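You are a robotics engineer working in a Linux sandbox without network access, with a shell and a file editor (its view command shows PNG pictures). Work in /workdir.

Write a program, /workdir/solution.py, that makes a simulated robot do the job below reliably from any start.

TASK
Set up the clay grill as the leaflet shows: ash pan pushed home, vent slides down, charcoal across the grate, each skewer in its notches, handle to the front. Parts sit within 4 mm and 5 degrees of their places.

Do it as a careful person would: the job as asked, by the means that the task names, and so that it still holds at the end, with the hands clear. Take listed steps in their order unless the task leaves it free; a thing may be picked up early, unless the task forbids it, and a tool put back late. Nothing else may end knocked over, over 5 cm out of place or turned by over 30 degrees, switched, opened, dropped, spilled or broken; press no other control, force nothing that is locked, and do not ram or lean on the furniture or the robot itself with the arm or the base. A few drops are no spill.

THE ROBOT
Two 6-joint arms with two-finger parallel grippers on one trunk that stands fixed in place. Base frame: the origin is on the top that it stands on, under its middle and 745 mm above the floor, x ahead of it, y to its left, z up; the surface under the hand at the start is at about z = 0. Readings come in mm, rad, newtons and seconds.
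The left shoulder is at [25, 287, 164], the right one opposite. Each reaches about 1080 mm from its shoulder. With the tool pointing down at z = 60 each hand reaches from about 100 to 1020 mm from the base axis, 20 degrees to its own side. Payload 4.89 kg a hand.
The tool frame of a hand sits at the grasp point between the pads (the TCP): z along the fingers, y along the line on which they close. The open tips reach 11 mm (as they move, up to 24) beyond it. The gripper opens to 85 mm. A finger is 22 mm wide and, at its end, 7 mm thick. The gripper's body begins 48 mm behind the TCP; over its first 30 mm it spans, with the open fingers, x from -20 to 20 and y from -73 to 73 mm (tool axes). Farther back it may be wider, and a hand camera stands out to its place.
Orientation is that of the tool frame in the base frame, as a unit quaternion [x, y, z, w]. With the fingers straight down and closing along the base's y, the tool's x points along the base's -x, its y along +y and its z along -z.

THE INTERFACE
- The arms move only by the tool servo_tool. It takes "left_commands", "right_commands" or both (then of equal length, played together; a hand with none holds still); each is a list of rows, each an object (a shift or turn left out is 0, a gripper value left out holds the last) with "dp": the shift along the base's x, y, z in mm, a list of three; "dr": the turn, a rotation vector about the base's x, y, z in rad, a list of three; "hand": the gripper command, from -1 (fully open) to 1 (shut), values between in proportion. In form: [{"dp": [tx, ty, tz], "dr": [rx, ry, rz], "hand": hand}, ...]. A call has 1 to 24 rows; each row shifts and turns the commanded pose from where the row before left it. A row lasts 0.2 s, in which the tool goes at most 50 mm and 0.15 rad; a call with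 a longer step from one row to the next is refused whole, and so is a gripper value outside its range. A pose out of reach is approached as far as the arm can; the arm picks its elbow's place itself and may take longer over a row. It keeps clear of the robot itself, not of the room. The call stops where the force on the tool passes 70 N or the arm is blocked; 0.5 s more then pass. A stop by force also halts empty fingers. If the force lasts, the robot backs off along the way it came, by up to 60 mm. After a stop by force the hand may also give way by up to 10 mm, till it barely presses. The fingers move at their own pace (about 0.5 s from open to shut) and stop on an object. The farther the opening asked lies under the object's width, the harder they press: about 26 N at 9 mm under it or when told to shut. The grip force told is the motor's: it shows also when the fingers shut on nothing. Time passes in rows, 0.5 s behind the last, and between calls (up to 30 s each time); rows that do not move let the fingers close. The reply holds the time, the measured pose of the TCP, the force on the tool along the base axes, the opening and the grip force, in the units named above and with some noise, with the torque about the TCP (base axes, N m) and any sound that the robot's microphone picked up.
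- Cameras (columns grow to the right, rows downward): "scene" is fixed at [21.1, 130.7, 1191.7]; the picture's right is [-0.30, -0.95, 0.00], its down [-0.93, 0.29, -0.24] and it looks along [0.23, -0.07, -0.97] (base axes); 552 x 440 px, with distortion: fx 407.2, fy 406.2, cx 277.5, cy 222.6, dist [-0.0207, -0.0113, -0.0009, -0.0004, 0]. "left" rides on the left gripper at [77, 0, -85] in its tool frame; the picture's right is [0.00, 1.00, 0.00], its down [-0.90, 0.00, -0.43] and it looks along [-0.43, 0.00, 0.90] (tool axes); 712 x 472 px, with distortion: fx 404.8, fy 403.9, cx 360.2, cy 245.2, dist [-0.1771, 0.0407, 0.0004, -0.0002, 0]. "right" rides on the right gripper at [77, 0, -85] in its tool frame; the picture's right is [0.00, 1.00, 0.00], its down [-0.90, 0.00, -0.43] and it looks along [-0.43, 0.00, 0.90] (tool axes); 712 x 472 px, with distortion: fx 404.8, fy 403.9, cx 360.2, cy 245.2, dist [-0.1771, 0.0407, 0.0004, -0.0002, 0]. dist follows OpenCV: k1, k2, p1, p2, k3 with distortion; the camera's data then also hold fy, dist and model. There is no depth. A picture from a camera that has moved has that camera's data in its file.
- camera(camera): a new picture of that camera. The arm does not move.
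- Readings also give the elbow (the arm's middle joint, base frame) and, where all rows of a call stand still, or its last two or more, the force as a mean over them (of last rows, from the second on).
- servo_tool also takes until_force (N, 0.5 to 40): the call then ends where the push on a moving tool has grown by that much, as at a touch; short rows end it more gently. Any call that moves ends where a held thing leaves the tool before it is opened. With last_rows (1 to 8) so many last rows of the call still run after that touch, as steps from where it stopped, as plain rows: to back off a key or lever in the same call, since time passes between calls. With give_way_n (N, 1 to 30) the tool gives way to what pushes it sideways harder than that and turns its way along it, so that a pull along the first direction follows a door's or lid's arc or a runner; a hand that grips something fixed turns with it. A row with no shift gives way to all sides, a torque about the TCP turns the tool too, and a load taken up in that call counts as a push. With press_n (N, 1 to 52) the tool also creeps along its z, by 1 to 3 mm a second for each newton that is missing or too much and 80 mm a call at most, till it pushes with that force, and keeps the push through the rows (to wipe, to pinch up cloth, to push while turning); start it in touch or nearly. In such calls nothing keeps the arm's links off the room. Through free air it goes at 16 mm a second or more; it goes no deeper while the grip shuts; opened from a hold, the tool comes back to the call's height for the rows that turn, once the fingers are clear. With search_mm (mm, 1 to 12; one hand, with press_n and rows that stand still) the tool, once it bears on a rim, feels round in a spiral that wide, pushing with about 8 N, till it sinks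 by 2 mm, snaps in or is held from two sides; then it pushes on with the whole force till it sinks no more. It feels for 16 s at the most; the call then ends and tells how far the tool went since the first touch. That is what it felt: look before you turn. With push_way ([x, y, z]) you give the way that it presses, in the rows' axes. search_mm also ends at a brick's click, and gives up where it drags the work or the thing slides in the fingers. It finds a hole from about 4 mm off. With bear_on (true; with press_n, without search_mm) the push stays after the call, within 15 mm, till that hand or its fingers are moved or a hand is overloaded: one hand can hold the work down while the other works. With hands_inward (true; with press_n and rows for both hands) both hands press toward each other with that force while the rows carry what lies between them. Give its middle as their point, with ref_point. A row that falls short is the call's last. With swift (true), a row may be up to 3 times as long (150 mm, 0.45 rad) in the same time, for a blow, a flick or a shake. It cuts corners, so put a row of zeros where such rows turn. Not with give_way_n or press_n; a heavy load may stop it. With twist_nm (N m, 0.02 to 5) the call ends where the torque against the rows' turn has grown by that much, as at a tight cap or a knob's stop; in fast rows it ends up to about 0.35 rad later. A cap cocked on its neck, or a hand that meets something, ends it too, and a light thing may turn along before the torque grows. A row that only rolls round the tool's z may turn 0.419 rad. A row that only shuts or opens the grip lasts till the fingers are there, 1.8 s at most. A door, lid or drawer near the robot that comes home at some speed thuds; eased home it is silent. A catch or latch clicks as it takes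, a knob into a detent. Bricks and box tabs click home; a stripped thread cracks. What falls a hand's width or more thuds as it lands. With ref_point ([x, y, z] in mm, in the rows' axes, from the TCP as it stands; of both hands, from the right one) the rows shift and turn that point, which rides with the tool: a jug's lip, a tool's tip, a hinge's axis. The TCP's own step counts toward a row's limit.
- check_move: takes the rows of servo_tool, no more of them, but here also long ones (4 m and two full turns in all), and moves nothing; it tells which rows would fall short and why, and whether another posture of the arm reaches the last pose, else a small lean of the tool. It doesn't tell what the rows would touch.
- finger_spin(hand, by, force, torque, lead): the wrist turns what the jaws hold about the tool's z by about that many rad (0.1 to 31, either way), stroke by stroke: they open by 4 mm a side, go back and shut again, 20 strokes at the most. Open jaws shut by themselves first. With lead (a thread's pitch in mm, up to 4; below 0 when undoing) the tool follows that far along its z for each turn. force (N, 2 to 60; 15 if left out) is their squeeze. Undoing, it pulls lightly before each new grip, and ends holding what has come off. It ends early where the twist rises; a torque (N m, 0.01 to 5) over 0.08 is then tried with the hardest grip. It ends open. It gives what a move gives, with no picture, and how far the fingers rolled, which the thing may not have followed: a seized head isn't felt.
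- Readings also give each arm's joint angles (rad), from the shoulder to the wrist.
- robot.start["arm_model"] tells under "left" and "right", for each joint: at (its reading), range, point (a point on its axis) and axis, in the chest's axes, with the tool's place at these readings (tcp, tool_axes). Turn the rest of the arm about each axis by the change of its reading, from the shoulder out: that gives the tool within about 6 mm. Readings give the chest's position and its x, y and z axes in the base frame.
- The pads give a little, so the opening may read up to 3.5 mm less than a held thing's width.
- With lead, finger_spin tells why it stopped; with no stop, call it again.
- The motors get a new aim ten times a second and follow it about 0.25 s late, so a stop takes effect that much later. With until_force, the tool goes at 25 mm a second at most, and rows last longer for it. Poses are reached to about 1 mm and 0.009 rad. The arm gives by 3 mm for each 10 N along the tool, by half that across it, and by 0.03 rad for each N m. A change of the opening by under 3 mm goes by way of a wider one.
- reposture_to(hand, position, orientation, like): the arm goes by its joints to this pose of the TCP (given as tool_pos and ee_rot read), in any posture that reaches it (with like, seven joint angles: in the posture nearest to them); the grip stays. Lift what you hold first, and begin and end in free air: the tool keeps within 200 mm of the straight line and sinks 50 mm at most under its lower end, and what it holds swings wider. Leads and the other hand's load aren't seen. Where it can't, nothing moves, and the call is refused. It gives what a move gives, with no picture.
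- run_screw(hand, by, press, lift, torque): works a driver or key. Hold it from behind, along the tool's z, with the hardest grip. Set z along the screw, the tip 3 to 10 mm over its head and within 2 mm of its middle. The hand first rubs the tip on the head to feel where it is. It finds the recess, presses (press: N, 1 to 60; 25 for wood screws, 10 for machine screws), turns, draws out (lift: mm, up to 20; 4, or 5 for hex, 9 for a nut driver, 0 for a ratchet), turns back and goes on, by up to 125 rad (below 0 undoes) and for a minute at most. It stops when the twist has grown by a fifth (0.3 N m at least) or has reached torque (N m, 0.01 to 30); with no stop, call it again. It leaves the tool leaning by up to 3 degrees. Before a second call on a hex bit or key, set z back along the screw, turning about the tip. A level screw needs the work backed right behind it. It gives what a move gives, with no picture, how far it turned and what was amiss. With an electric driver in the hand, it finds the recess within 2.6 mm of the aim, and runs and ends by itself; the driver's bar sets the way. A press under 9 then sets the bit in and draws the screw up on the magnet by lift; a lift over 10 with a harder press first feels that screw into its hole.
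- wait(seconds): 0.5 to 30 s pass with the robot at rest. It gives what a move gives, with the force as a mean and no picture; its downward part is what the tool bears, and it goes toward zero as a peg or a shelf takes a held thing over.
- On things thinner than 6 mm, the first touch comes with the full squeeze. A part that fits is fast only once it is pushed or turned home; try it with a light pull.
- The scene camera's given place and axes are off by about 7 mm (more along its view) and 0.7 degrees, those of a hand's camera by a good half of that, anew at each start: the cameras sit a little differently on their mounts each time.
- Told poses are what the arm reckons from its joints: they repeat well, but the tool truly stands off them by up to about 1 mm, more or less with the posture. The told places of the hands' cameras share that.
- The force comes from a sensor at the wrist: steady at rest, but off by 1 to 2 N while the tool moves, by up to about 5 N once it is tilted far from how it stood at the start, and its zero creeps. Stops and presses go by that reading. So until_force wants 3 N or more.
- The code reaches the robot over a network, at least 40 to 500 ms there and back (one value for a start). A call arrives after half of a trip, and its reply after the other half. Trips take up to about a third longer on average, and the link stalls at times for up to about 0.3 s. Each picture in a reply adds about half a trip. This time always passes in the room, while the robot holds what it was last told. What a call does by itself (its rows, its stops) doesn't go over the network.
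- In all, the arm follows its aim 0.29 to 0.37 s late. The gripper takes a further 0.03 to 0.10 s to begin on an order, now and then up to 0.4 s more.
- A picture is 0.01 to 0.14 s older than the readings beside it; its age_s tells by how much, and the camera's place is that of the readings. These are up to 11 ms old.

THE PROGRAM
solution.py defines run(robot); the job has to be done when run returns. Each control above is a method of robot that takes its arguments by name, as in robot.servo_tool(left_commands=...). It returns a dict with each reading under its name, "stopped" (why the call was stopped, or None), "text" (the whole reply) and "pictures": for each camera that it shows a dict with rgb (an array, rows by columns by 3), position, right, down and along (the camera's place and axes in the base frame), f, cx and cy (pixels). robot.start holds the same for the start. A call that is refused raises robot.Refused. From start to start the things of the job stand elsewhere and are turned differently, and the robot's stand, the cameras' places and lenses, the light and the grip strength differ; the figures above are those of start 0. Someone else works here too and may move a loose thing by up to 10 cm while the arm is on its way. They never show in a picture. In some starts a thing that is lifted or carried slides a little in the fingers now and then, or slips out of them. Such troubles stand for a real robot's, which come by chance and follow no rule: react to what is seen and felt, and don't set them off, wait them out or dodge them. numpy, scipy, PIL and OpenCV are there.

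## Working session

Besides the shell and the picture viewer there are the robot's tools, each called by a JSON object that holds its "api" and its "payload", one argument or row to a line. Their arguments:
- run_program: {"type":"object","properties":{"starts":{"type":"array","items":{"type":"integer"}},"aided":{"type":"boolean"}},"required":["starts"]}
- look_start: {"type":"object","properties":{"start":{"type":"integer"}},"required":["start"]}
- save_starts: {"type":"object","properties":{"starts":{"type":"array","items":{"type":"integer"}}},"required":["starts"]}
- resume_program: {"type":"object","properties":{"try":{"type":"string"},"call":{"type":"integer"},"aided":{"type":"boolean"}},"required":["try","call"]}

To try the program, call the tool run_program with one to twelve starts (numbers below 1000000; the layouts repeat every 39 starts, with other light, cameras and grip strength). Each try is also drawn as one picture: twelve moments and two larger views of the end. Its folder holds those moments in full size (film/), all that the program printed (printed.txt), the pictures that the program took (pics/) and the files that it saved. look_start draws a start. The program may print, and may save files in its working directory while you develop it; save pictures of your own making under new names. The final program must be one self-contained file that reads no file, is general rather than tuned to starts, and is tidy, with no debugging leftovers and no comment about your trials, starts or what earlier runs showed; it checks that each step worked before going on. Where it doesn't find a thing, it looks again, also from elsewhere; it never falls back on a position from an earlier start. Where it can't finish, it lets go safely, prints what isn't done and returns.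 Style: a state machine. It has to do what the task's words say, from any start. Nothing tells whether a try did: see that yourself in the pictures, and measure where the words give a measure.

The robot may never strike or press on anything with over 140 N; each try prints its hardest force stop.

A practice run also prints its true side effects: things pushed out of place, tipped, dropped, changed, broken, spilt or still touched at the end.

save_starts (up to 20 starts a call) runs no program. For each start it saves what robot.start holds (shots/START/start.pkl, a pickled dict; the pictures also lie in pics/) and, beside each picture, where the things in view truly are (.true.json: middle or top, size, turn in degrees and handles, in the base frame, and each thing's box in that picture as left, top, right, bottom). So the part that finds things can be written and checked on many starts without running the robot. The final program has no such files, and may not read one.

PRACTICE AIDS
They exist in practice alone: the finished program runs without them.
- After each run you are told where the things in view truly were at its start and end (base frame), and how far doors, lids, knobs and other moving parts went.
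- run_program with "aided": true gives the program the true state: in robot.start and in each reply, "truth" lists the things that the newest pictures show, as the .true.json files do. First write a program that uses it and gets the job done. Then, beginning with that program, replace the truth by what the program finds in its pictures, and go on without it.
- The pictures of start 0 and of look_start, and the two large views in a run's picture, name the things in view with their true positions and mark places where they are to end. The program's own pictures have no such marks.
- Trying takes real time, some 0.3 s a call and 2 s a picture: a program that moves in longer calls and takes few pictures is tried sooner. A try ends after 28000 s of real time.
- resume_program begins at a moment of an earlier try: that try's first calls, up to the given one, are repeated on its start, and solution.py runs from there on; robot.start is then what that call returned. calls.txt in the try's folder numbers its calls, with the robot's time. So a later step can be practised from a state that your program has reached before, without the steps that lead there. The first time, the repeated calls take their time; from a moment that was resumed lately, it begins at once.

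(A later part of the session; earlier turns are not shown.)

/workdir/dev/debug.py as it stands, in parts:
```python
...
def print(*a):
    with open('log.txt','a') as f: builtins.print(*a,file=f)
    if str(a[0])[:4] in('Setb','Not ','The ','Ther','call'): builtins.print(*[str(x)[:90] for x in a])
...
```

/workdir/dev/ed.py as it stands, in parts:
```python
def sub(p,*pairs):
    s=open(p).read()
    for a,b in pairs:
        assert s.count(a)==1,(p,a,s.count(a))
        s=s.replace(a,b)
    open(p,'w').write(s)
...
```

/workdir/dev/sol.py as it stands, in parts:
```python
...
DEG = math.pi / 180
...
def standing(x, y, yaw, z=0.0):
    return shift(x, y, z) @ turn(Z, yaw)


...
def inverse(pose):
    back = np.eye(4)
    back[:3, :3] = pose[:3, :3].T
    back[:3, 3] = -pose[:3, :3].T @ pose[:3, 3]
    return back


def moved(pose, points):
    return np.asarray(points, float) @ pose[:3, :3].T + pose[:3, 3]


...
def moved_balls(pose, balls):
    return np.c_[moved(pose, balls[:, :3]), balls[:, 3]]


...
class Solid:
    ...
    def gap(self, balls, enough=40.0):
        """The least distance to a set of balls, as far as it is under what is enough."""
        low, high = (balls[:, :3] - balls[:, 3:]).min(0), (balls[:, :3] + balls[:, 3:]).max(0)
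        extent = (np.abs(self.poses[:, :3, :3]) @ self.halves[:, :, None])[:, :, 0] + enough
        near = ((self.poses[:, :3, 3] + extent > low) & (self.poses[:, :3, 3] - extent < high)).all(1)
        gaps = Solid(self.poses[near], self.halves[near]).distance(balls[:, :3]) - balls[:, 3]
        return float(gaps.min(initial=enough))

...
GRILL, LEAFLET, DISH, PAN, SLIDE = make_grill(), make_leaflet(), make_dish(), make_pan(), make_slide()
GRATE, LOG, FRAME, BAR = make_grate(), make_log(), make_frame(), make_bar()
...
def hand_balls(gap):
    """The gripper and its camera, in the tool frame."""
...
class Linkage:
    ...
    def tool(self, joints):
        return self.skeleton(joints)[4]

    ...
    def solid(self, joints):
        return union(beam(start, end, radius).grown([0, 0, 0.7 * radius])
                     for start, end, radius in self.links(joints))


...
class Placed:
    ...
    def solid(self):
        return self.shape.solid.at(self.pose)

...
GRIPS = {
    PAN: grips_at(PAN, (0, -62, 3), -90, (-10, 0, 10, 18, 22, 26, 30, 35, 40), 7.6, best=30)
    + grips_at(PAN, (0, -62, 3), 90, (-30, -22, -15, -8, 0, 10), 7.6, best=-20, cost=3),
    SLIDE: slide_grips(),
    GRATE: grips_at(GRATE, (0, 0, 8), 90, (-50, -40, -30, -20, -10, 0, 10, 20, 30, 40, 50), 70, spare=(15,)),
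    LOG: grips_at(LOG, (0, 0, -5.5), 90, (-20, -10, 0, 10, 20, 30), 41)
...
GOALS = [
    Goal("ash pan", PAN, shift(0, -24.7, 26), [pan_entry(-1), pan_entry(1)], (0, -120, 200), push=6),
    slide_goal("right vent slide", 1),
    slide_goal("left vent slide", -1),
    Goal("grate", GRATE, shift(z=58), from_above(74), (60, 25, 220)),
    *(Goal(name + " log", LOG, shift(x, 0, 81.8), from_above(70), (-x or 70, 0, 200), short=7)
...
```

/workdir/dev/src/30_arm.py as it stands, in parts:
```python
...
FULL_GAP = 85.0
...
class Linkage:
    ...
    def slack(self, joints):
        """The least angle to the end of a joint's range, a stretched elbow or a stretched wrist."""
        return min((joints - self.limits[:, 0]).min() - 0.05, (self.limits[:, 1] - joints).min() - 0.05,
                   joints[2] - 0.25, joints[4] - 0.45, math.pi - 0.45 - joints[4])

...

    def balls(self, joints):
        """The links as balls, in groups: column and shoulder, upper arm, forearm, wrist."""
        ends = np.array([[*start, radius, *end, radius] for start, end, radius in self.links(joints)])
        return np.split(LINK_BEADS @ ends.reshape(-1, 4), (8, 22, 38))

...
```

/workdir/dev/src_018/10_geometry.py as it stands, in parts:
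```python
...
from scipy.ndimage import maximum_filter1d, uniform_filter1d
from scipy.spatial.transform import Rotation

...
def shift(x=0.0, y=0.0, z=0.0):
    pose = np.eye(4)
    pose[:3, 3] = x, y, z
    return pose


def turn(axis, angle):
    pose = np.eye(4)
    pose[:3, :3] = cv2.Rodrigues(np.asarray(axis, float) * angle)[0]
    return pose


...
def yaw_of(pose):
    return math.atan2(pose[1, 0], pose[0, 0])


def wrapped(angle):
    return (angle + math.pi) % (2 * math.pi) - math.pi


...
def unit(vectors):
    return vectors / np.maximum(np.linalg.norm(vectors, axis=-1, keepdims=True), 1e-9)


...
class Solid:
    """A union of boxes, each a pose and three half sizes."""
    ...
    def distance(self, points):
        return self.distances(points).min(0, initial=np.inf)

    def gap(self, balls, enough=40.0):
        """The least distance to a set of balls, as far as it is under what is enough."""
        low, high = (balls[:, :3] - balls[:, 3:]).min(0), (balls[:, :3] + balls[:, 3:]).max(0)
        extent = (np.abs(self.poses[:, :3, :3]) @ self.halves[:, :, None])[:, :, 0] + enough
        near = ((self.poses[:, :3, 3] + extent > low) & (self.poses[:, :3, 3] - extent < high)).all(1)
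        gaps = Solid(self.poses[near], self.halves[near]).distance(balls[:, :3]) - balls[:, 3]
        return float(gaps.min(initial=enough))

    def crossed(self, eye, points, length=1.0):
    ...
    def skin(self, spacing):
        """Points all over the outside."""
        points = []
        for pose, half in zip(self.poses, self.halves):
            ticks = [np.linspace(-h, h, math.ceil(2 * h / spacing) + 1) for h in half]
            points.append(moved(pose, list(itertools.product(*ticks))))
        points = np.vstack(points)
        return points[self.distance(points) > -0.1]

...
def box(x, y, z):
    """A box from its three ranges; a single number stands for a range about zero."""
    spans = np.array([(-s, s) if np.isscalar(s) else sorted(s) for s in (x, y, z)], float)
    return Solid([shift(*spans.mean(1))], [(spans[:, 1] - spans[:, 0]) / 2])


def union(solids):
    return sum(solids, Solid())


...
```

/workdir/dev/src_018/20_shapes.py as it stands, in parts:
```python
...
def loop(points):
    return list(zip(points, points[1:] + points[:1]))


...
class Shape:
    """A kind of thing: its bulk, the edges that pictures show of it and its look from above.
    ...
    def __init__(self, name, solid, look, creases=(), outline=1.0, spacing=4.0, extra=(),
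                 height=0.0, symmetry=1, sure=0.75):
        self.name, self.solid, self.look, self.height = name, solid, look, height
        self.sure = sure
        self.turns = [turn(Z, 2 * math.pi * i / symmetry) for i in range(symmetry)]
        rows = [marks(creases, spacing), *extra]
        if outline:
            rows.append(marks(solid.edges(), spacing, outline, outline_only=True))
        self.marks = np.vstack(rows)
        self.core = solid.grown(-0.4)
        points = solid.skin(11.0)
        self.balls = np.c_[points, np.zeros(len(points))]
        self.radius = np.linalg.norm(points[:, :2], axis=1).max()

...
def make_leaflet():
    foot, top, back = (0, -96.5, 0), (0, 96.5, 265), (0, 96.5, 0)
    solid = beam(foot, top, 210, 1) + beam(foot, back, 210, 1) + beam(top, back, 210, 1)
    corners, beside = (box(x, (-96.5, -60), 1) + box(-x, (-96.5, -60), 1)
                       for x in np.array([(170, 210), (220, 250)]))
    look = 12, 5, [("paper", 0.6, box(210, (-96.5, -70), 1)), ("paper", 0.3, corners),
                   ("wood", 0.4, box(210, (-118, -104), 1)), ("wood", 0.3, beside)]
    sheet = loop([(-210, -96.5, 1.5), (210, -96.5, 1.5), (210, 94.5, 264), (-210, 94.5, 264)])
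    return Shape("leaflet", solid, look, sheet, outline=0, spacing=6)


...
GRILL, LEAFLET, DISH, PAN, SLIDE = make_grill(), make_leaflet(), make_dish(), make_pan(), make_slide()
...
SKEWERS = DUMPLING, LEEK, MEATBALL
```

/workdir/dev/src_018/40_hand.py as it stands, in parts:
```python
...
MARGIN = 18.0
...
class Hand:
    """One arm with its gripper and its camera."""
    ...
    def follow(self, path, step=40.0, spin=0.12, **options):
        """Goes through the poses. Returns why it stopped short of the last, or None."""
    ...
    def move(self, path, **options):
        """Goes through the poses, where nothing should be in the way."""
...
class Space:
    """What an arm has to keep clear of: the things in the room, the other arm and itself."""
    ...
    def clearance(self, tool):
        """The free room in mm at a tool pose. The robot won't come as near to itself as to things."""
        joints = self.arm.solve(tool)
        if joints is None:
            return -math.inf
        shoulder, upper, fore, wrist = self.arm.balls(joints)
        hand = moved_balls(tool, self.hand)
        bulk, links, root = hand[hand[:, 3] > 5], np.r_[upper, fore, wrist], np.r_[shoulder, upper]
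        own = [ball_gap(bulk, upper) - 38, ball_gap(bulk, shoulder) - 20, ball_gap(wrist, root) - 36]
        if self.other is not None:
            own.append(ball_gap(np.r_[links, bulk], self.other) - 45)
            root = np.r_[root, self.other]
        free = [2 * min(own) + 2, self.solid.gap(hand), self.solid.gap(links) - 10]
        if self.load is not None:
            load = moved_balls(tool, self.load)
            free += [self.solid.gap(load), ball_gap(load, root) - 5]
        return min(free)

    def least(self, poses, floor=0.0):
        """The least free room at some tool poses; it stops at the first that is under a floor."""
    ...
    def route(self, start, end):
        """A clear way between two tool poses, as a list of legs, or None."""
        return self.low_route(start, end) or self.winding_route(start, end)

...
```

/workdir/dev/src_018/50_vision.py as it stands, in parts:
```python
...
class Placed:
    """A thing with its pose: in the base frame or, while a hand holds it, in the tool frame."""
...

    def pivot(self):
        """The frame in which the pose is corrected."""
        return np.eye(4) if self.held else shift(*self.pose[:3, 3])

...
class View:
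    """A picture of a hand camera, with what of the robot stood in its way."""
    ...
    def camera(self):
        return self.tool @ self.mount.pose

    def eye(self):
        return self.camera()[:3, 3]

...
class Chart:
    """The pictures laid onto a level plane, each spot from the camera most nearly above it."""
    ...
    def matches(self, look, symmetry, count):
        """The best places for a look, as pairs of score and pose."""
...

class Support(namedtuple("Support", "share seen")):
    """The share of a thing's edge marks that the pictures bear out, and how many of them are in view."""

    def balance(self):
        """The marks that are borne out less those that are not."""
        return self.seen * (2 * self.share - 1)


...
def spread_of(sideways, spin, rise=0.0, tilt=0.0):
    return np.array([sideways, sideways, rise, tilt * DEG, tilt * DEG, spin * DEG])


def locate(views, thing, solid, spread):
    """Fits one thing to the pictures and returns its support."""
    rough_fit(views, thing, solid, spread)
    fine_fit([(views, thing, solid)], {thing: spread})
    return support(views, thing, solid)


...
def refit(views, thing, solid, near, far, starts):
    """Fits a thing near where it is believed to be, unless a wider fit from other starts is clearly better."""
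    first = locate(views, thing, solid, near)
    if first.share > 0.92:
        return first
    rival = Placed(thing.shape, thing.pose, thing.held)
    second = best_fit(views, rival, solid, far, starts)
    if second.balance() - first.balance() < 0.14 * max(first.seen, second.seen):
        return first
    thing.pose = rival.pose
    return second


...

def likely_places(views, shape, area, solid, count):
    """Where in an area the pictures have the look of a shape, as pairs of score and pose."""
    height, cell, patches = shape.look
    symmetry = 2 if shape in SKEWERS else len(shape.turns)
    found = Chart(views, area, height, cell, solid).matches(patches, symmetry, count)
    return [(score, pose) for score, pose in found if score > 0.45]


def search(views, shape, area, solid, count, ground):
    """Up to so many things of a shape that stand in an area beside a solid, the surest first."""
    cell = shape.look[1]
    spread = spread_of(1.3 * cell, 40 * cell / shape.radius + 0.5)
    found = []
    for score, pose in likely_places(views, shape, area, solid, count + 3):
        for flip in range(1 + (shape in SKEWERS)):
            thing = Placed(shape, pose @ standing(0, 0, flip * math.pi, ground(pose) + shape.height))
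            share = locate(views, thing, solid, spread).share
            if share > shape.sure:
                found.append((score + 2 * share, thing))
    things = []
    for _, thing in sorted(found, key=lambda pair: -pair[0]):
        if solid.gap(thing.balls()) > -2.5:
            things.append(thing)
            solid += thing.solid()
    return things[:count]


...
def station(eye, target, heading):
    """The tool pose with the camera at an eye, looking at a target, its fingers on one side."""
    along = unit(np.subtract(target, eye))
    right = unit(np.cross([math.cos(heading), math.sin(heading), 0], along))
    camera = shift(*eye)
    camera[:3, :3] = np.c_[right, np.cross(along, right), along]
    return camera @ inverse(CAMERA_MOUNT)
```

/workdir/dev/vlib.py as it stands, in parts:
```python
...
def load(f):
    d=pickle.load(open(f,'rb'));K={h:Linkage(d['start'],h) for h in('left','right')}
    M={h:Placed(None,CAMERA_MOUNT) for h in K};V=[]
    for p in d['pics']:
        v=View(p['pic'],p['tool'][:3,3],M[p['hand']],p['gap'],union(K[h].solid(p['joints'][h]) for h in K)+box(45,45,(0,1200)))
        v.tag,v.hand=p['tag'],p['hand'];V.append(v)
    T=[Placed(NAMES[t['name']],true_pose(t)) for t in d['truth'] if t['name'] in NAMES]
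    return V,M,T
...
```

```bash
cd /workdir/runs; for r in 018_start2 018_start3 018_start35 018_start38 018_start6 018_start37; do echo $r; awk '/PLAN/{p=($0~/PLAN log/)} p' $r/log.txt | grep -E "PLAN|held|stop|seated|VERIFY" | sed -E 's/\[[0-9]+ t=[0-9]+\] //; s/last=\[[^]]*\]//; s/ +/ /g; s/cost.*//; s/at \[[^]]*\] ->/->/' | cut -c1-150; done | head -90
```

```text
018_start2
PLAN log -> left log left lean 0 x [ 0. 1. -0.] open 63 
 fit v[37] log held s=0.91 d=[ 0.1 -0. -0.5] r=[0.2 0.3 0.1] vs truth [ 0.8 -0.1 0.4] yaw 0.2 tilt 0.4/0
 stop: stopped in row 11 (left hand): touch [ 0. -0.2 1.5] at [-0. -0.2 0.2] [-0.1 0.3 0.4] []
 seated off [-0. -0.2 0.2] [-0.1 0.3 0.4] force [ 0. -0.2 1.5] tries 0
 VERIFY left log [ 2. -0.7 0.1] [0. 0. 0.3]
PLAN log -> right log right lean 0 x [ 0. 1. -0.] open 63 
 fit v[42] log held s=0.85 d=[ 0.5 -0.2 -0.3] r=[ 0.1 0.6 -0.4] vs truth [ 1.5 0.3 -0.3] yaw 0.5 tilt 0.5/0
 stop: stopped in row 11 (right hand): touch [ 0.6 -0.2 0.9] at [-0.1 -0.1 0. ] [-0.4 0.4 0.5] []
 seated off [-0.1 -0.1 0. ] [-0.4 0.4 0.5] force [ 0.6 -0.2 0.9] tries 0
 VERIFY right log [-2.8 -0.1 -0.2] [-0.1 0. 0. ]
PLAN log -> middle log right lean 30 x [0. 0.9 0.5] open 63 
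 fit v[47] log held s=0.94 d=[0.5 0. 0.5] r=[ 0.6 0.7 -0.2] vs truth [-0.5 0.1 -0.5] yaw 0.2 tilt 1.0/0
 stop: stopped in row 11 (right hand): touch [ 0.5 -0.2 1.1] at [-0.1 -0.1 -0.2] [0.4 0.5 0. ] []
 seated off [-0.1 -0.1 -0.2] [0.4 0.5 0. ] force [ 0.5 -0.2 1.1] tries 0
 VERIFY middle log [-0.6 -0.3 0.7] [-0. 0.3 -0.1]
018_start3
PLAN log -> left log left lean 10 x [-0. -1. -0.2] open 63 
Setback: the right hand stopped on its way: the arm fell short
PLAN log -> left log right lean 20 x [0. 0.9 0.3] open 63 
Setback: the left hand stopped on its way: the arm fell short
PLAN log -> left log left lean 20 x [-0. -0.9 -0.3] open 63 
Setback: the right hand stopped on its way: the arm fell short
PLAN log -> left log left lean 20 x [0. 0.9 0.3] open 63 
 fit v[37] log held s=0.96 d=[-0.4 -0.1 -0. ] r=[ 0. 0.3 -0.1] vs truth [ 0.4 -0.7 -0.2] yaw -0.1 tilt 0.4/0
 stop: stopped in row 11 (left hand): touch [-0.1 -0.2 1.1] at [ 0.7 0. -0.7] [-0.4 -0.3 0.1] []
 seated off [ 0.7 0. -0.7] [-0.4 -0.3 0.1] force [-0.1 -0.2 1.1] tries 0
 VERIFY left log [ 2. -0.1 0.9] [-0.2 0.2 0. ]
PLAN log -> right log right lean 20 x [-0. -0.9 -0.3] open 63 
 fit v[42] log held s=0.94 d=[-1.2 0. -0.1] r=[-0.1 0.9 -0.4] vs truth [ 0.5 -0.4 0.6] yaw 0.6 tilt 0.8/0
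 stop: stopped in row 11 (right hand): touch [0.9 0.6 0.8] at [0.7 0.2 1.4] [ 0.2 -0.1 -0.1] []
 seated off [0.7 0.2 1.4] [ 0.2 -0.1 -0.1] force [0.9 0.6 0.8] tries 0
 VERIFY right log [-0. -0.2 1.4] [-0.3 0.2 -0.3]
PLAN log -> middle log right lean 30 x [0. 0.9 0.5] open 63 
 fit v[47] log held s=0.90 d=[ 0.2 -0. 0.1] r=[-0.1 -0.5 -0.4] vs truth [ 0.8 -0.1 0.1] yaw -0.0 tilt 0.5/1
 stop: stopped in row 11 (right hand): touch [-0.2 0.3 1.6] at [ 0.4 -0.1 0.5] [-0.2 0.2 -0.3] []
 seated off [ 0.4 -0.1 0.5] [-0.2 0.2 -0.3] force [-0.2 0.3 1.6] tries 0
 VERIFY middle log [-0. -0.6 1. ] [-0. 0.1 -0.2]
018_start35
PLAN log -> left log left lean 0 x [ 0. 1. -0.] open 63 
 fit v[37] log held s=0.94 d=[-0.2 0.1 -0.6] r=[-0.1 0.8 -0.1] vs truth [ 0.4 -0.5 0.3] yaw 0.3 tilt 0.8/0
 stop: stopped in row 11 (left hand): touch [-0.5 -0.9 0. ] at [ 0.6 0.3 -0.2] [0.2 0.1 0.4] []
 seated off [ 0.6 0.3 -0.2] [0.2 0.1 0.4] force [-0.5 -0.9 0. ] tries 0
 VERIFY left log [ 2.9 -0.8 1. ] [-0.3 -0.1 0.2]
PLAN log -> right log left lean 0 x [-0. -1. -0.] open 63 
 fit v[42] log held s=0.95 d=[-1.1 0.1 -0.6] r=[-0.2 0.8 0.1] vs truth [-0.5 -0.3 -0.2] yaw -0.4 tilt 1.0/0
 stop: stopped in row 11 (left hand): touch [-0.5 -0.3 0. ] at [ 0.8 0.1 -0.1] [ 0.4 -0.1 -0. ] []
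 seated off [ 0.8 0.1 -0.1] [ 0.4 -0.1 -0. ] force [-0.5 -0.3 0. ] tries 0
 VERIFY right log [-1.7 0.8 0.5] [ 0.4 -0.2 -0.2]
PLAN log -> middle log right lean 20 x [-0. -0.9 -0.3] open 63 
 fit v[47] log held s=0.94 d=[ 0.6 -0. -0.5] r=[0.1 0.7 0.2] vs truth [ 0.7 -0.1 0.4] yaw 0.0 tilt 0.8/0
 stop: stopped in row 11 (right hand): touch [-0.1 0.3 1. ] at [0.1 0.4 0.6] [-0.4 -0.2 -0. ] []
 seated off [0.1 0.4 0.6] [-0.4 -0.2 -0. ] force [-0.1 0.3 1. ] tries 0
 VERIFY middle log [ 0.4 -0.2 1.6] [-0.1 0. 0.1]
018_start38
PLAN log -> left log right lean 0 x [-0. -1. -0.] open 63 
 fit v[39] log held s=0.90 d=[-0.3 -0.1 -0.2] r=[-0. 0.8 0.2] vs truth [-1.3 -0.4 -0.5] yaw -0.3 tilt 0.5/0
 stop: stopped in row 11 (right hand): touch [-0.4 -0.5 0.2] at [ 0.1 -0.2 0.1] [-0.2 -0.1 0.3] []
 seated off [ 0.1 -0.2 0.1] [-0.2 -0.1 0.3] force [-0.4 -0.5 0.2] tries 0
 VERIFY left log [-0.1 -1.1 0.8] [-0.2 0.2 0.5]
PLAN log -> right log right lean 0 x [ 0. 1. -0.] open 63 
 fit v[44] log held s=0.84 d=[-0.3 -0.1 -0.2] r=[-0. 0.6 0.1] vs truth [ 0.7 0.5 -0.1] yaw 0.2 tilt 0.7/0
 stop: stopped in row 11 (right hand): touch [ 0.3 -0.4 1. ] at [ 0.4 -0.5 -0.7] [ 0.3 -0. -0.4] []
 seated off [ 0.4 -0.5 -0.7] [ 0.3 -0. -0.4] force [ 0.3 -0.4 1. ] tries 0
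 VERIFY right log [-2.1 0.3 0.3] [ 0.3 -0. -0.2]
PLAN log -> middle log right lean 20 x [0. 0.9 0.3] open 63 
 fit v[49] log held s=0.90 d=[-0.1 -0.1 -0.2] r=[ 0.1 0.6 -0.2] vs truth [ 0.2 0.1 -0.7] yaw 0.0 tilt 0.6/0
 stop: stopped in row 11 (right hand): touch [-1. -1.2 1. ] at [-0.2 0.7 -0.6] [ 0.2 0.2 -0.2] []
 seated off [-0.2 0.7 -0.6] [ 0.2 0.2 -0.2] force [-1. -1.2 1. ] tries 0
 VERIFY middle log [0.4 0.1 0.6] [-0.1 0.4 0.2]
018_start6
PLAN log -> left log left lean 0 x [-0. -1. -0.] open 63 
 fit v[38] log held s=0.92 d=[ 0.1 0. -0.2] r=[-0. 0.8 0.1] vs truth [ 0.9 -0.2 0.2] yaw -0.4 tilt 0.7/0
 stop: stopped in row 11 (left hand): touch [ 0.7 -0.5 1. ] at [-0.2 0.1 0.4] [ 0.2 -0.2 -0. ] []
 seated off [-0.2 0.1 0.4] [ 0.2 -0.2 -0. ] force [ 0.7 -0.5 1. ] tries 0
 VERIFY left log [ 2.7 -0.6 0.6] [-0.4 0.1 0.5]
PLAN log -> right log right lean 20 x [-0. -0.9 -0.3] open 63 
 fit v[43] log held s=0.94 d=[-0.6 0. -1.5] r=[-0. 0.1 0.3] vs truth [ 0.4 -0.2 0.3] yaw 0.4 tilt 0.8/0
 stop: stopped in row 11 (right hand): touch [-1.2 1.3 1.3] at [ 0.4 -0.4 1.6] [ 0.5 0.2 -0.1] []
 seated off [ 0.4 -0.4 1.6] [ 0.5 0.2 -0.1] force [-1.2 1.3 1.3] tries 0
 VERIFY right log [-1.2 -0.7 0.3] [-0.1 -0.2 -0.9]
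PLAN log -> [ 280. -299.8] right lean 30 x [ 0. 1. -0.] open 45.6 
 fit v[48] log held s=0.90 d=[-0.2 0.5 0.7] r=[-0.1 0.2 0.1] vs truth [ 0.5 -0.4 -0.3] yaw -0.0 tilt 0.7/0
 stop: stopped in row 12 (right hand): touch [ 0.1 -0.7 1. ] at [-0.3 -0.8 0. ] [-0.3 0.4 -0.1] []
 seated off [-0.3 -0.8 0. ] [-0.3 0.4 -0.1] force [ 0.1 -0.7 1. ] tries 0
PLAN log -> middle log left lean 0 x [-0. -1. -0.] open 63 
 fit v[51] log held s=0.90 d=[-0.1 -0. -0.6] r=[0.2 0.4 0.1] vs truth [-0.9 -0.4 -0.6] yaw 0.0 tilt 0.5/0
 stop: stopped in row 11 (left hand): touch [ 0.7 -0.1 1.1] at [0.2 0.5 0.3] [ 0.1 -0.2 0. ] []
 seated off [0.2 0.5 0.3] [ 0.1 -0.2 0. ] force [ 0.7 -0.1 1.1] tries 0
 VERIFY middle log [0. 0.7 0.7] [ 0.3 -0. 0.9]
```

```bash
cd /workdir/dev; cat > t1.py <<'E'
from rlib import *
def final_errors(run):
    T={};G=None
    for f in sorted(glob.glob(f'/workdir/runs/{run}/v*.pkl')):
        d=pickle.load(open(f,'rb'))
        g=[t for t in d['truth'] if t['name']=='clay grill']
        if not g: continue
        B=inverse(standing(*g[0]['centre'][:2],g[0]['yaw']*DEG))
        for t in d['truth']:
            if t['name']=='charcoal log' and abs(t['centre'][2]-82)<3:
                p=moved(B,t['centre']);k=round(p[0]/66)
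                if not T.get(k) or np.abs(T[k][-1][2]-p[:2]).max()>0.3: T.setdefault(k,[]).append((f[-7:-4],d['state'],p[:2]))
    return T
for run in sys.argv[1:]:
    print(run,{k:[(a,b[:3],c.round(1).tolist()) for a,b,c in v] for k,v in final_errors(run).items()})
E
python3 t1.py 018_start2 018_start3 018_start35 018_start38 018_start6 018_start37 017_start8 017_start21 | cut -c1-400
python3 - <<'E'
from sol import *
for g in GRIPS[LOG][:16:2]:
    goal=GOALS[4];tool=goal.place@g.tool
    print(round(math.degrees(math.acos(-g.tool[2,2]))),g.tool[:3,3].round(1),[round(GRILL.solid.gap(moved_balls(tool,hand_balls(w))),1) for w in (41,44,46,50)])
E
```

```text
018_start2 {-1: [('038', 'ver', [-64.4, -0.9]), ('043', 'ver', [-68.3, -1.3])], 1: [('043', 'ver', [62.5, -0.4])], 0: [('048', 'ver', [-1.0, -0.1])]}
018_start3 {-1: [('038', 'ver', [-64.1, 0.4]), ('043', 'ver', [-65.1, 0.4])], 1: [('043', 'ver', [66.1, -0.5])], 0: [('048', 'ver', [-0.1, -1.0])]}
018_start35 {-1: [('038', 'ver', [-63.0, -0.2]), ('043', 'ver', [-66.0, -0.3])], 1: [('043', 'ver', [64.0, 0.2])], 0: [('048', 'ver', [0.0, -0.0])]}
018_start38 {-1: [('040', 'ver', [-66.0, -1.0]), ('045', 'ver', [-68.0, -1.0]), ('050', 'ver', [-66.0, -1.0])], 1: [('045', 'ver', [64.0, 0.0]), ('050', 'ver', [66.0, -1.0])], 0: [('050', 'ver', [1.0, 0.0])]}
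018_start6 {-1: [('039', 'ver', [-64.0, 0.0]), ('044', 'ver', [-68.0, 0.0]), ('052', 'ver', [-65.0, 0.0])], 1: [('044', 'ver', [65.0, 0.0]), ('052', 'ver', [68.0, -1.0])], 0: [('052', 'ver', [0.0, 1.0])]}
018_start37 {-1: [('044', 'ver', [-64.1, -1.8]), ('049', 'ver', [-68.1, -1.6])], 1: [('049', 'ver', [64.1, 1.8])], 0: [('057', 'ver', [-1.0, -1.0])]}
017_start8 {-1: [('038', 'ver', [-66.0, 0.8]), ('043', 'ver', [-67.0, 0.8]), ('048', 'ver', [-65.0, 0.9])], 1: [('043', 'ver', [64.0, 0.1]), ('048', 'ver', [66.0, 0.2])], 0: [('048', 'ver', [-0.0, 1.0])]}
017_start21 {-1: [('038', 'ver', [-67.3, -1.0]), ('043', 'ver', [-69.2, -1.2]), ('048', 'ver', [-67.3, -1.0])], 1: [('043', 'ver', [63.2, 1.6]), ('048', 'ver', [65.2, 1.8])], 0: [('048', 'ver', [0.0, 0.0])]}
20 [-0.  -3.8 17.9] [-4.2, -3.8, -3.5, -2.8]
20 [-0.  -3.8 17.9] [-4.2, -3.8, -3.5, -2.8]
10 [-0.  -1.9 17.5] [-2.3, -1.9, -1.6, -0.9]
10 [-0.  -1.9 17.5] [-2.3, -1.9, -1.6, -0.9]
0 [-0.  -0.  16.6] [-1.7, -1.3, -0.9, -0.2]
0 [-0.  -0.  16.6] [-1.7, -1.3, -0.9, -0.2]
10 [ 0.   1.9 17.5] [-2.3, -1.9, -1.6, -0.9]
10 [ 0.   1.9 17.5] [-2.3, -1.9, -1.6, -0.9]
```

```bash
cd /workdir/dev; python3 - <<'E'
from ed import *
sub('src/30_arm.py',('joints[2] - 0.25,','joints[2] - 0.22,'))
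sub('src/40_hand.py',
('''        free = [2 * min(own) + 2, self.solid.gap(hand), self.solid.gap(links) - 10]
''','''        free = [2 * min(own) + 2, 400 * self.arm.slack(joints), self.solid.gap(hand), self.solid.gap(links) - 10]
'''))
sub('src/10_geometry.py',
('from scipy.spatial.transform','from scipy.optimize import linprog\nfrom scipy.spatial.transform'),
('''    def gap(self, balls, enough=40.0):
        """The least distance to a set of balls, as far as it is under what is enough."""
        low, high = (balls[:, :3] - balls[:, 3:]).min(0), (balls[:, :3] + balls[:, 3:]).max(0)
        extent = (np.abs(self.poses[:, :3, :3]) @ self.halves[:, :, None])[:, :, 0] + enough
        near = ((self.poses[:, :3, 3] + extent > low) & (self.poses[:, :3, 3] - extent < high)).all(1)
        gaps = Solid(self.poses[near], self.halves[near]).distance(balls[:, :3]) - balls[:, 3]
        return float(gaps.min(initial=enough))
''','''    def near(self, balls, reach):
        """Those of the boxes that may be within a reach of a set of balls."""
        low, high = (balls[:, :3] - balls[:, 3:]).min(0), (balls[:, :3] + balls[:, 3:]).max(0)
        extent = (np.abs(self.poses[:, :3, :3]) @ self.halves[:, :, None])[:, :, 0] + reach
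        near = ((self.poses[:, :3, 3] + extent > low) & (self.poses[:, :3, 3] - extent < high)).all(1)
        return Solid(self.poses[near], self.halves[near])

    def gap(self, balls, enough=40.0):
        """The least distance to a set of balls, as far as it is under what is enough."""
        return float((self.near(balls, enough).distance(balls[:, :3]) - balls[:, 3]).min(initial=enough))

    def heights(self, points):
        """How high the solid stands at the spot of each point; zero beside it."""
        top = np.zeros(len(points))
        for pose, half in zip(self.poses, self.halves):
            origin = (points * (1, 1, 0) - pose[:3, 3]) @ pose[:3, :3]
            first, second = ((end - origin) / (pose[2, :3] + 1e-9) for end in (-half, half))
            low, high = np.minimum(first, second).max(1), np.maximum(first, second).min(1)
            top = np.maximum(top, high * (low < high))
        return top
'''),
('''        points = []
        for pose, half''','''        points = [np.zeros((0, 3))]
        for pose, half'''))
sub('src/20_shapes.py',
('''    sheet = loop([(-210, -96.5, 1.5), (210, -96.5, 1.5), (210, 94.5, 264), (-210, 94.5, 264)])
    return Shape("leaflet", solid, look, sheet, outline=0, spacing=6)''',
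'''    sheet = loop([(-210, -96.5, 1.5), (210, -96.5, 1.5), (210, 94.5, 264), (-210, 94.5, 264)])
    borders = [((x, -96.5, 1.5), (x, 94.5, 264)) for x in (-199, 199)]
    return Shape("leaflet", solid, look, sheet + borders, outline=0, spacing=6)'''))
E
cat > src/60_workshop.py <<'E'


# ------------------------------------------------------------------------------- the workshop

TABLE, MAST = box(1500, 1500, (-60, -3)), box(46, 46, (0, 175)) + box(18, 18, (0, 1200))
PARKS = [np.array([swing, -0.4, 1.6, 1.2, math.pi / 2, 0]) for swing in (-0.6, -1.1, -0.1, 0.3)]


class Workshop:
    """The table with what is known to stand on it, and the two hands, of which one works at a time."""

    def __init__(self, robot):
        self.robot = robot
        self.hands = [Hand(robot, name) for name in ("left", "right")]
        self.things, self.seated = [], {}
        self.grill, self.leaflet = None, None
        self.extent = np.zeros((0, 2))
        self.unknown = box((330, 1500), 1500, (0, 280)) + box((200, 330), 1500, (0, 100))

    def other(self, hand):
        return self.hands[hand is self.hands[0]]

    def all(self, *shapes):
        return [thing for thing in self.things if thing.shape in shapes]

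    def loose(self, *shapes):
        """The things of some shapes, or of all, that are neither the grill nor seated in it."""
        return [thing for thing in (self.all(*shapes) if shapes else self.things)
                if thing is not self.grill and thing not in self.seated.values()]

    def unseat(self, thing):
        self.seated = {name: other for name, other in self.seated.items() if other is not thing}

    def remove(self, thing):
        self.unseat(thing)
        self.things.remove(thing)

    def solid(self, *without):
        """The things that stand in the room, as far as they can hide others."""
        return union(thing.solid() for thing in self.things if thing.shape is not DISH and thing not in without)

    def bed(self, *without):
        """All on which a part may come to lie."""
        return self.solid(self.leaflet, *without) + union(dish.solid() for dish in self.all(DISH))

    def room(self, *without):
        """All that a hand must not meet."""
        return TABLE + MAST + self.unknown + self.solid(*without) + union(dish.solid() for dish in self.all(DISH))

    def fence(self):
        """Bars the table to the left and right of the known things, and the room's corner behind it."""
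        points = np.vstack([self.extent] + [thing.balls()[:, :2] for thing in self.things])
        self.extent = np.array([points.min(0), points.max(0)])
        right, left = self.extent[:, 1] + (-130, 100)
        back = self.leaflet.balls()[:, 0].max() - 30
        self.unknown = (box((330, 1500), (left, 1500), (0, 280)) + box((200, 330), (left, 1500), (0, 100))
                        + box((200, 1500), (-1500, right), (0, 100))
                        + box((back, 1500), (-1500, self.grill.pose[1, 3] - 420), (0, 1500)))

    def base(self, goal):
        """The frame in which a goal is given: the table's, the grill's, or that of the part which bears it."""
        if not goal.name:
            return np.eye(4)
        pose, yaw = self.seated.get(goal.on, self.grill).pose, yaw_of(self.grill.pose)
        return standing(*pose[:2, 3], yaw + wrapped(2 * (yaw_of(pose) - yaw)) / 2)

    def in_slot(self, thing):
        return thing.shape is PAN and self.grill.solid().gap(thing.balls()) < -4

    def follow_grill(self, views, spread, cover=Solid(), far=0):
        """Fits the grill anew by its rim or the frame on it, and with it all that is seated in it.

        It is sought as far as given from its old place. Returns the support of the fit.
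        """
        crown = self.seated.get("rim frame", self.grill)
        copy = Placed(crown.shape, crown.pose)
        ticks = range(-far, far + 1, 35)
        starts = [shift(x, y) @ crown.pose for x in ticks for y in ticks if far]
        fit = refit(views, copy, self.solid(crown) + cover, spread_of(spread, spread / 2), spread_of(10, 7), starts)
        if fit.share > 0.7:
            change = copy.pose @ inverse(crown.pose)
            for thing in (self.grill, *self.seated.values()):
                thing.pose = change @ thing.pose
        return fit

    def ground(self, pose):
        """The height of what lies under a place: the dish's floor or the table."""
        point = np.array([[*pose[:2, 3], 2.0]])
        return 5.0 * any(dish.solid().distance(point)[0] < 0 for dish in self.all(DISH))

    def space(self, hand, other_joints=None):
        other = self.other(hand)
        other_balls = other.balls(other.joints if other_joints is None else other_joints)
        load = hand.load.balls() if hand.load else None
        return Space(hand.arm, self.room(), other_balls, [min(hand.gap, FULL_GAP)], load)

    def travel(self, hand, pose):
        """Takes a hand to a pose past the other arm as it stands. Returns whether there was a way."""
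        space = self.space(hand)
        legs = space.route(hand.aim, pose) if space.clearance(pose) >= 1 else None
        for leg in legs or ():
            hand.move(leg)
        return legs is not None

    def parks(self, hand, poses=()):
        """The joint angles at which a hand can wait while the other is at some poses, the best first."""
        for joints in PARKS:
            if Space(self.other(hand).arm, Solid(), hand.balls(joints), [FULL_GAP]).least(poses, 2) >= 2:
                yield joints

    def park(self, hand, joints):
        return hand.is_at(joints) or self.travel(hand, hand.arm.tool(joints))

    def retire(self, hand):
        return any(self.park(hand, joints) for joints in PARKS[:2])

    def reach(self, hand, pose, then=()):
        """Takes a hand to a pose, with the other arm clear of it and of the poses to follow.

        Returns whether there was a way.
        """
        other = self.other(hand)
        for joints in sorted(self.parks(other, [pose, *then]), key=other.is_at, reverse=True):
            if self.space(hand, joints).clearance(pose) < 1:
                continue
            parked = self.park(other, joints) or self.retire(hand) and self.park(other, joints)
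            if parked and self.travel(hand, pose):
                return True
        return False

    def look(self, hand):
        picture = self.robot.camera(camera=hand.name)["pictures"][hand.name]
        arms = union(each.arm.solid(each.joints) for each in self.hands) + MAST
        return View(picture, hand.pose[:3, 3], hand.mount, hand.gap, arms)

    def look_from(self, hand, poses):
        """A view from the first of some tool poses that a hand can reach, as a list of one or none."""
        for pose in poses:
            if self.space(hand, PARKS[1]).clearance(pose) > MARGIN and self.reach(hand, pose):
                return [self.look(hand)]
        return []

    def look_down(self, hand, x, y, height):
        """A view of the table from above a spot or, near the arm's column, from a little farther out."""
        spot = np.array([x, y, 0.0])
        out = unit(spot - hand.arm.base * (1, 1, 0))
        return self.look_from(hand, [station(spot + height * Z + far * out, spot, heading)
                                     for heading in (0, 0.8, -0.8) for far in (0, 50, 100, 150)])

    def look_at(self, hand, target, offset):
        """A view of a target from an offset, with the hand turned as little as may be."""
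        now = math.atan2(-hand.aim[1, 0], -hand.aim[0, 0])
        headings = sorted(np.arange(8) * math.pi / 4, key=lambda way: abs(wrapped(way - now)))
        return self.look_from(hand, [station(target + scale * np.asarray(offset), target, heading)
                                     for scale in (1, 1.3) for heading in headings])

    def look_near(self, target, offsets):
        """Such views by whichever hand can take them, the one that is nearer first."""
        views = []
        for offset in offsets:
            first, second = sorted(self.hands, key=lambda hand: math.dist(hand.pose[:3, 3], target))
            views += self.look_at(first, target, offset) or self.look_at(second, target, offset)
        return views
E
python3 - <<'E'
from ed import *
sub('src/40_hand.py',
('''    def balls(self, joints):
        hand = hand_balls(FULL_GAP)''','''    def is_at(self, joints):
        return np.abs(joints - self.joints).max() < 0.1

    def holds(self):
        """Whether the fingers, told to shut, have something between them."""
        return self.gap > 1

    def balls(self, joints):
        hand = hand_balls(FULL_GAP)'''))
sub('src/50_vision.py',
('''    def pivot(self):''','''    def sunk(self, solid):
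        """How deep the thing and a solid reach into each other."""
        near = solid.near(self.balls(), 0)
        return -min(near.gap(self.balls()), self.solid().distance(near.skin(11.0)).min(initial=0))

    def pivot(self):'''),
('''    if first.share > 0.92:
''','''    if first.share > 0.92 or not starts:
'''),
('''        if solid.gap(thing.balls()) > -2.5:
''','''        if thing.sunk(solid) < 3:
'''),
('''def likely_places(views, shape, area, solid, count):
    """Where in an area the pictures have the look of a shape, as pairs of score and pose."""
    height, cell, patches = shape.look
    symmetry = 2 if shape in SKEWERS else len(shape.turns)
    found = Chart(views, area, height, cell, solid).matches(patches, symmetry, count)
    return [(score, pose) for score, pose in found if score > 0.45]
''','''def likely_places(views, shape, area, solid, count, level=0.0, least=0.45):
    """Where in an area and on a level the pictures have the look of a shape, as pairs of score and pose."""
    height, cell, patches = shape.look
    symmetry = 2 if shape in SKEWERS else len(shape.turns)
    found = Chart(views, area, level + height, cell, solid).matches(patches, symmetry, count)
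    flips = (0, math.pi) if shape in SKEWERS else (0,)
    return [(score, pose @ turn(Z, flip)) for score, pose in found if score > least for flip in flips]
'''),
('''        for flip in range(1 + (shape in SKEWERS)):
            thing = Placed(shape, pose @ standing(0, 0, flip * math.pi, ground(pose) + shape.height))
            share = locate(views, thing, solid, spread).share
            if share > shape.sure:
                found.append((score + 2 * share, thing))
''','''        thing = Placed(shape, pose @ shift(z=ground(pose) + shape.height))
        share = locate(views, thing, solid, spread).share
        if share > SURE:
            found.append((score + 2 * share, thing))
'''),
('''class Support(namedtuple''','''SURE = 0.75


class Support(namedtuple'''))
sub('src/20_shapes.py',
('''                 height=0.0, symmetry=1, sure=0.75):''','''                 height=0.0, symmetry=1):'''),
('''        self.sure = sure
''',''))
E
grep -n "matches" -A3 src/50_vision.py | head; sed -n '/def matches/,/return found/p' src/50_vision.py | tail -8
```

```text
121:    def matches(self, look, symmetry, count):
122-        """The best places for a look, as pairs of score and pose."""
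123-        reach = max(np.linalg.norm(np.array(solid.edges())[..., :2], axis=2).max() for *_, solid in look)
124-        ticks = np.arange(-math.ceil(reach / self.cell + 7), math.ceil(reach / self.cell + 8)) * self.cell
--
351:    found = Chart(views, area, level + height, cell, solid).matches(patches, symmetry, count)
352-    flips = (0, math.pi) if shape in SKEWERS else (0,)
353-    return [(score, pose @ turn(Z, flip)) for score, pose in found if score > least for flip in flips]
354-
            yaws[score > best] = yaw
            best = np.maximum(best, score)
        found = []
        for _ in range(count):
            row, column = np.unravel_index(best.argmax(), best.shape)
            found.append((float(best[row, column]), standing(*self.spots[row, column, :2], yaws[row, column])))
            cv2.circle(best, (int(column), int(row)), round(24 / self.cell), -1, -1)
        return found
```

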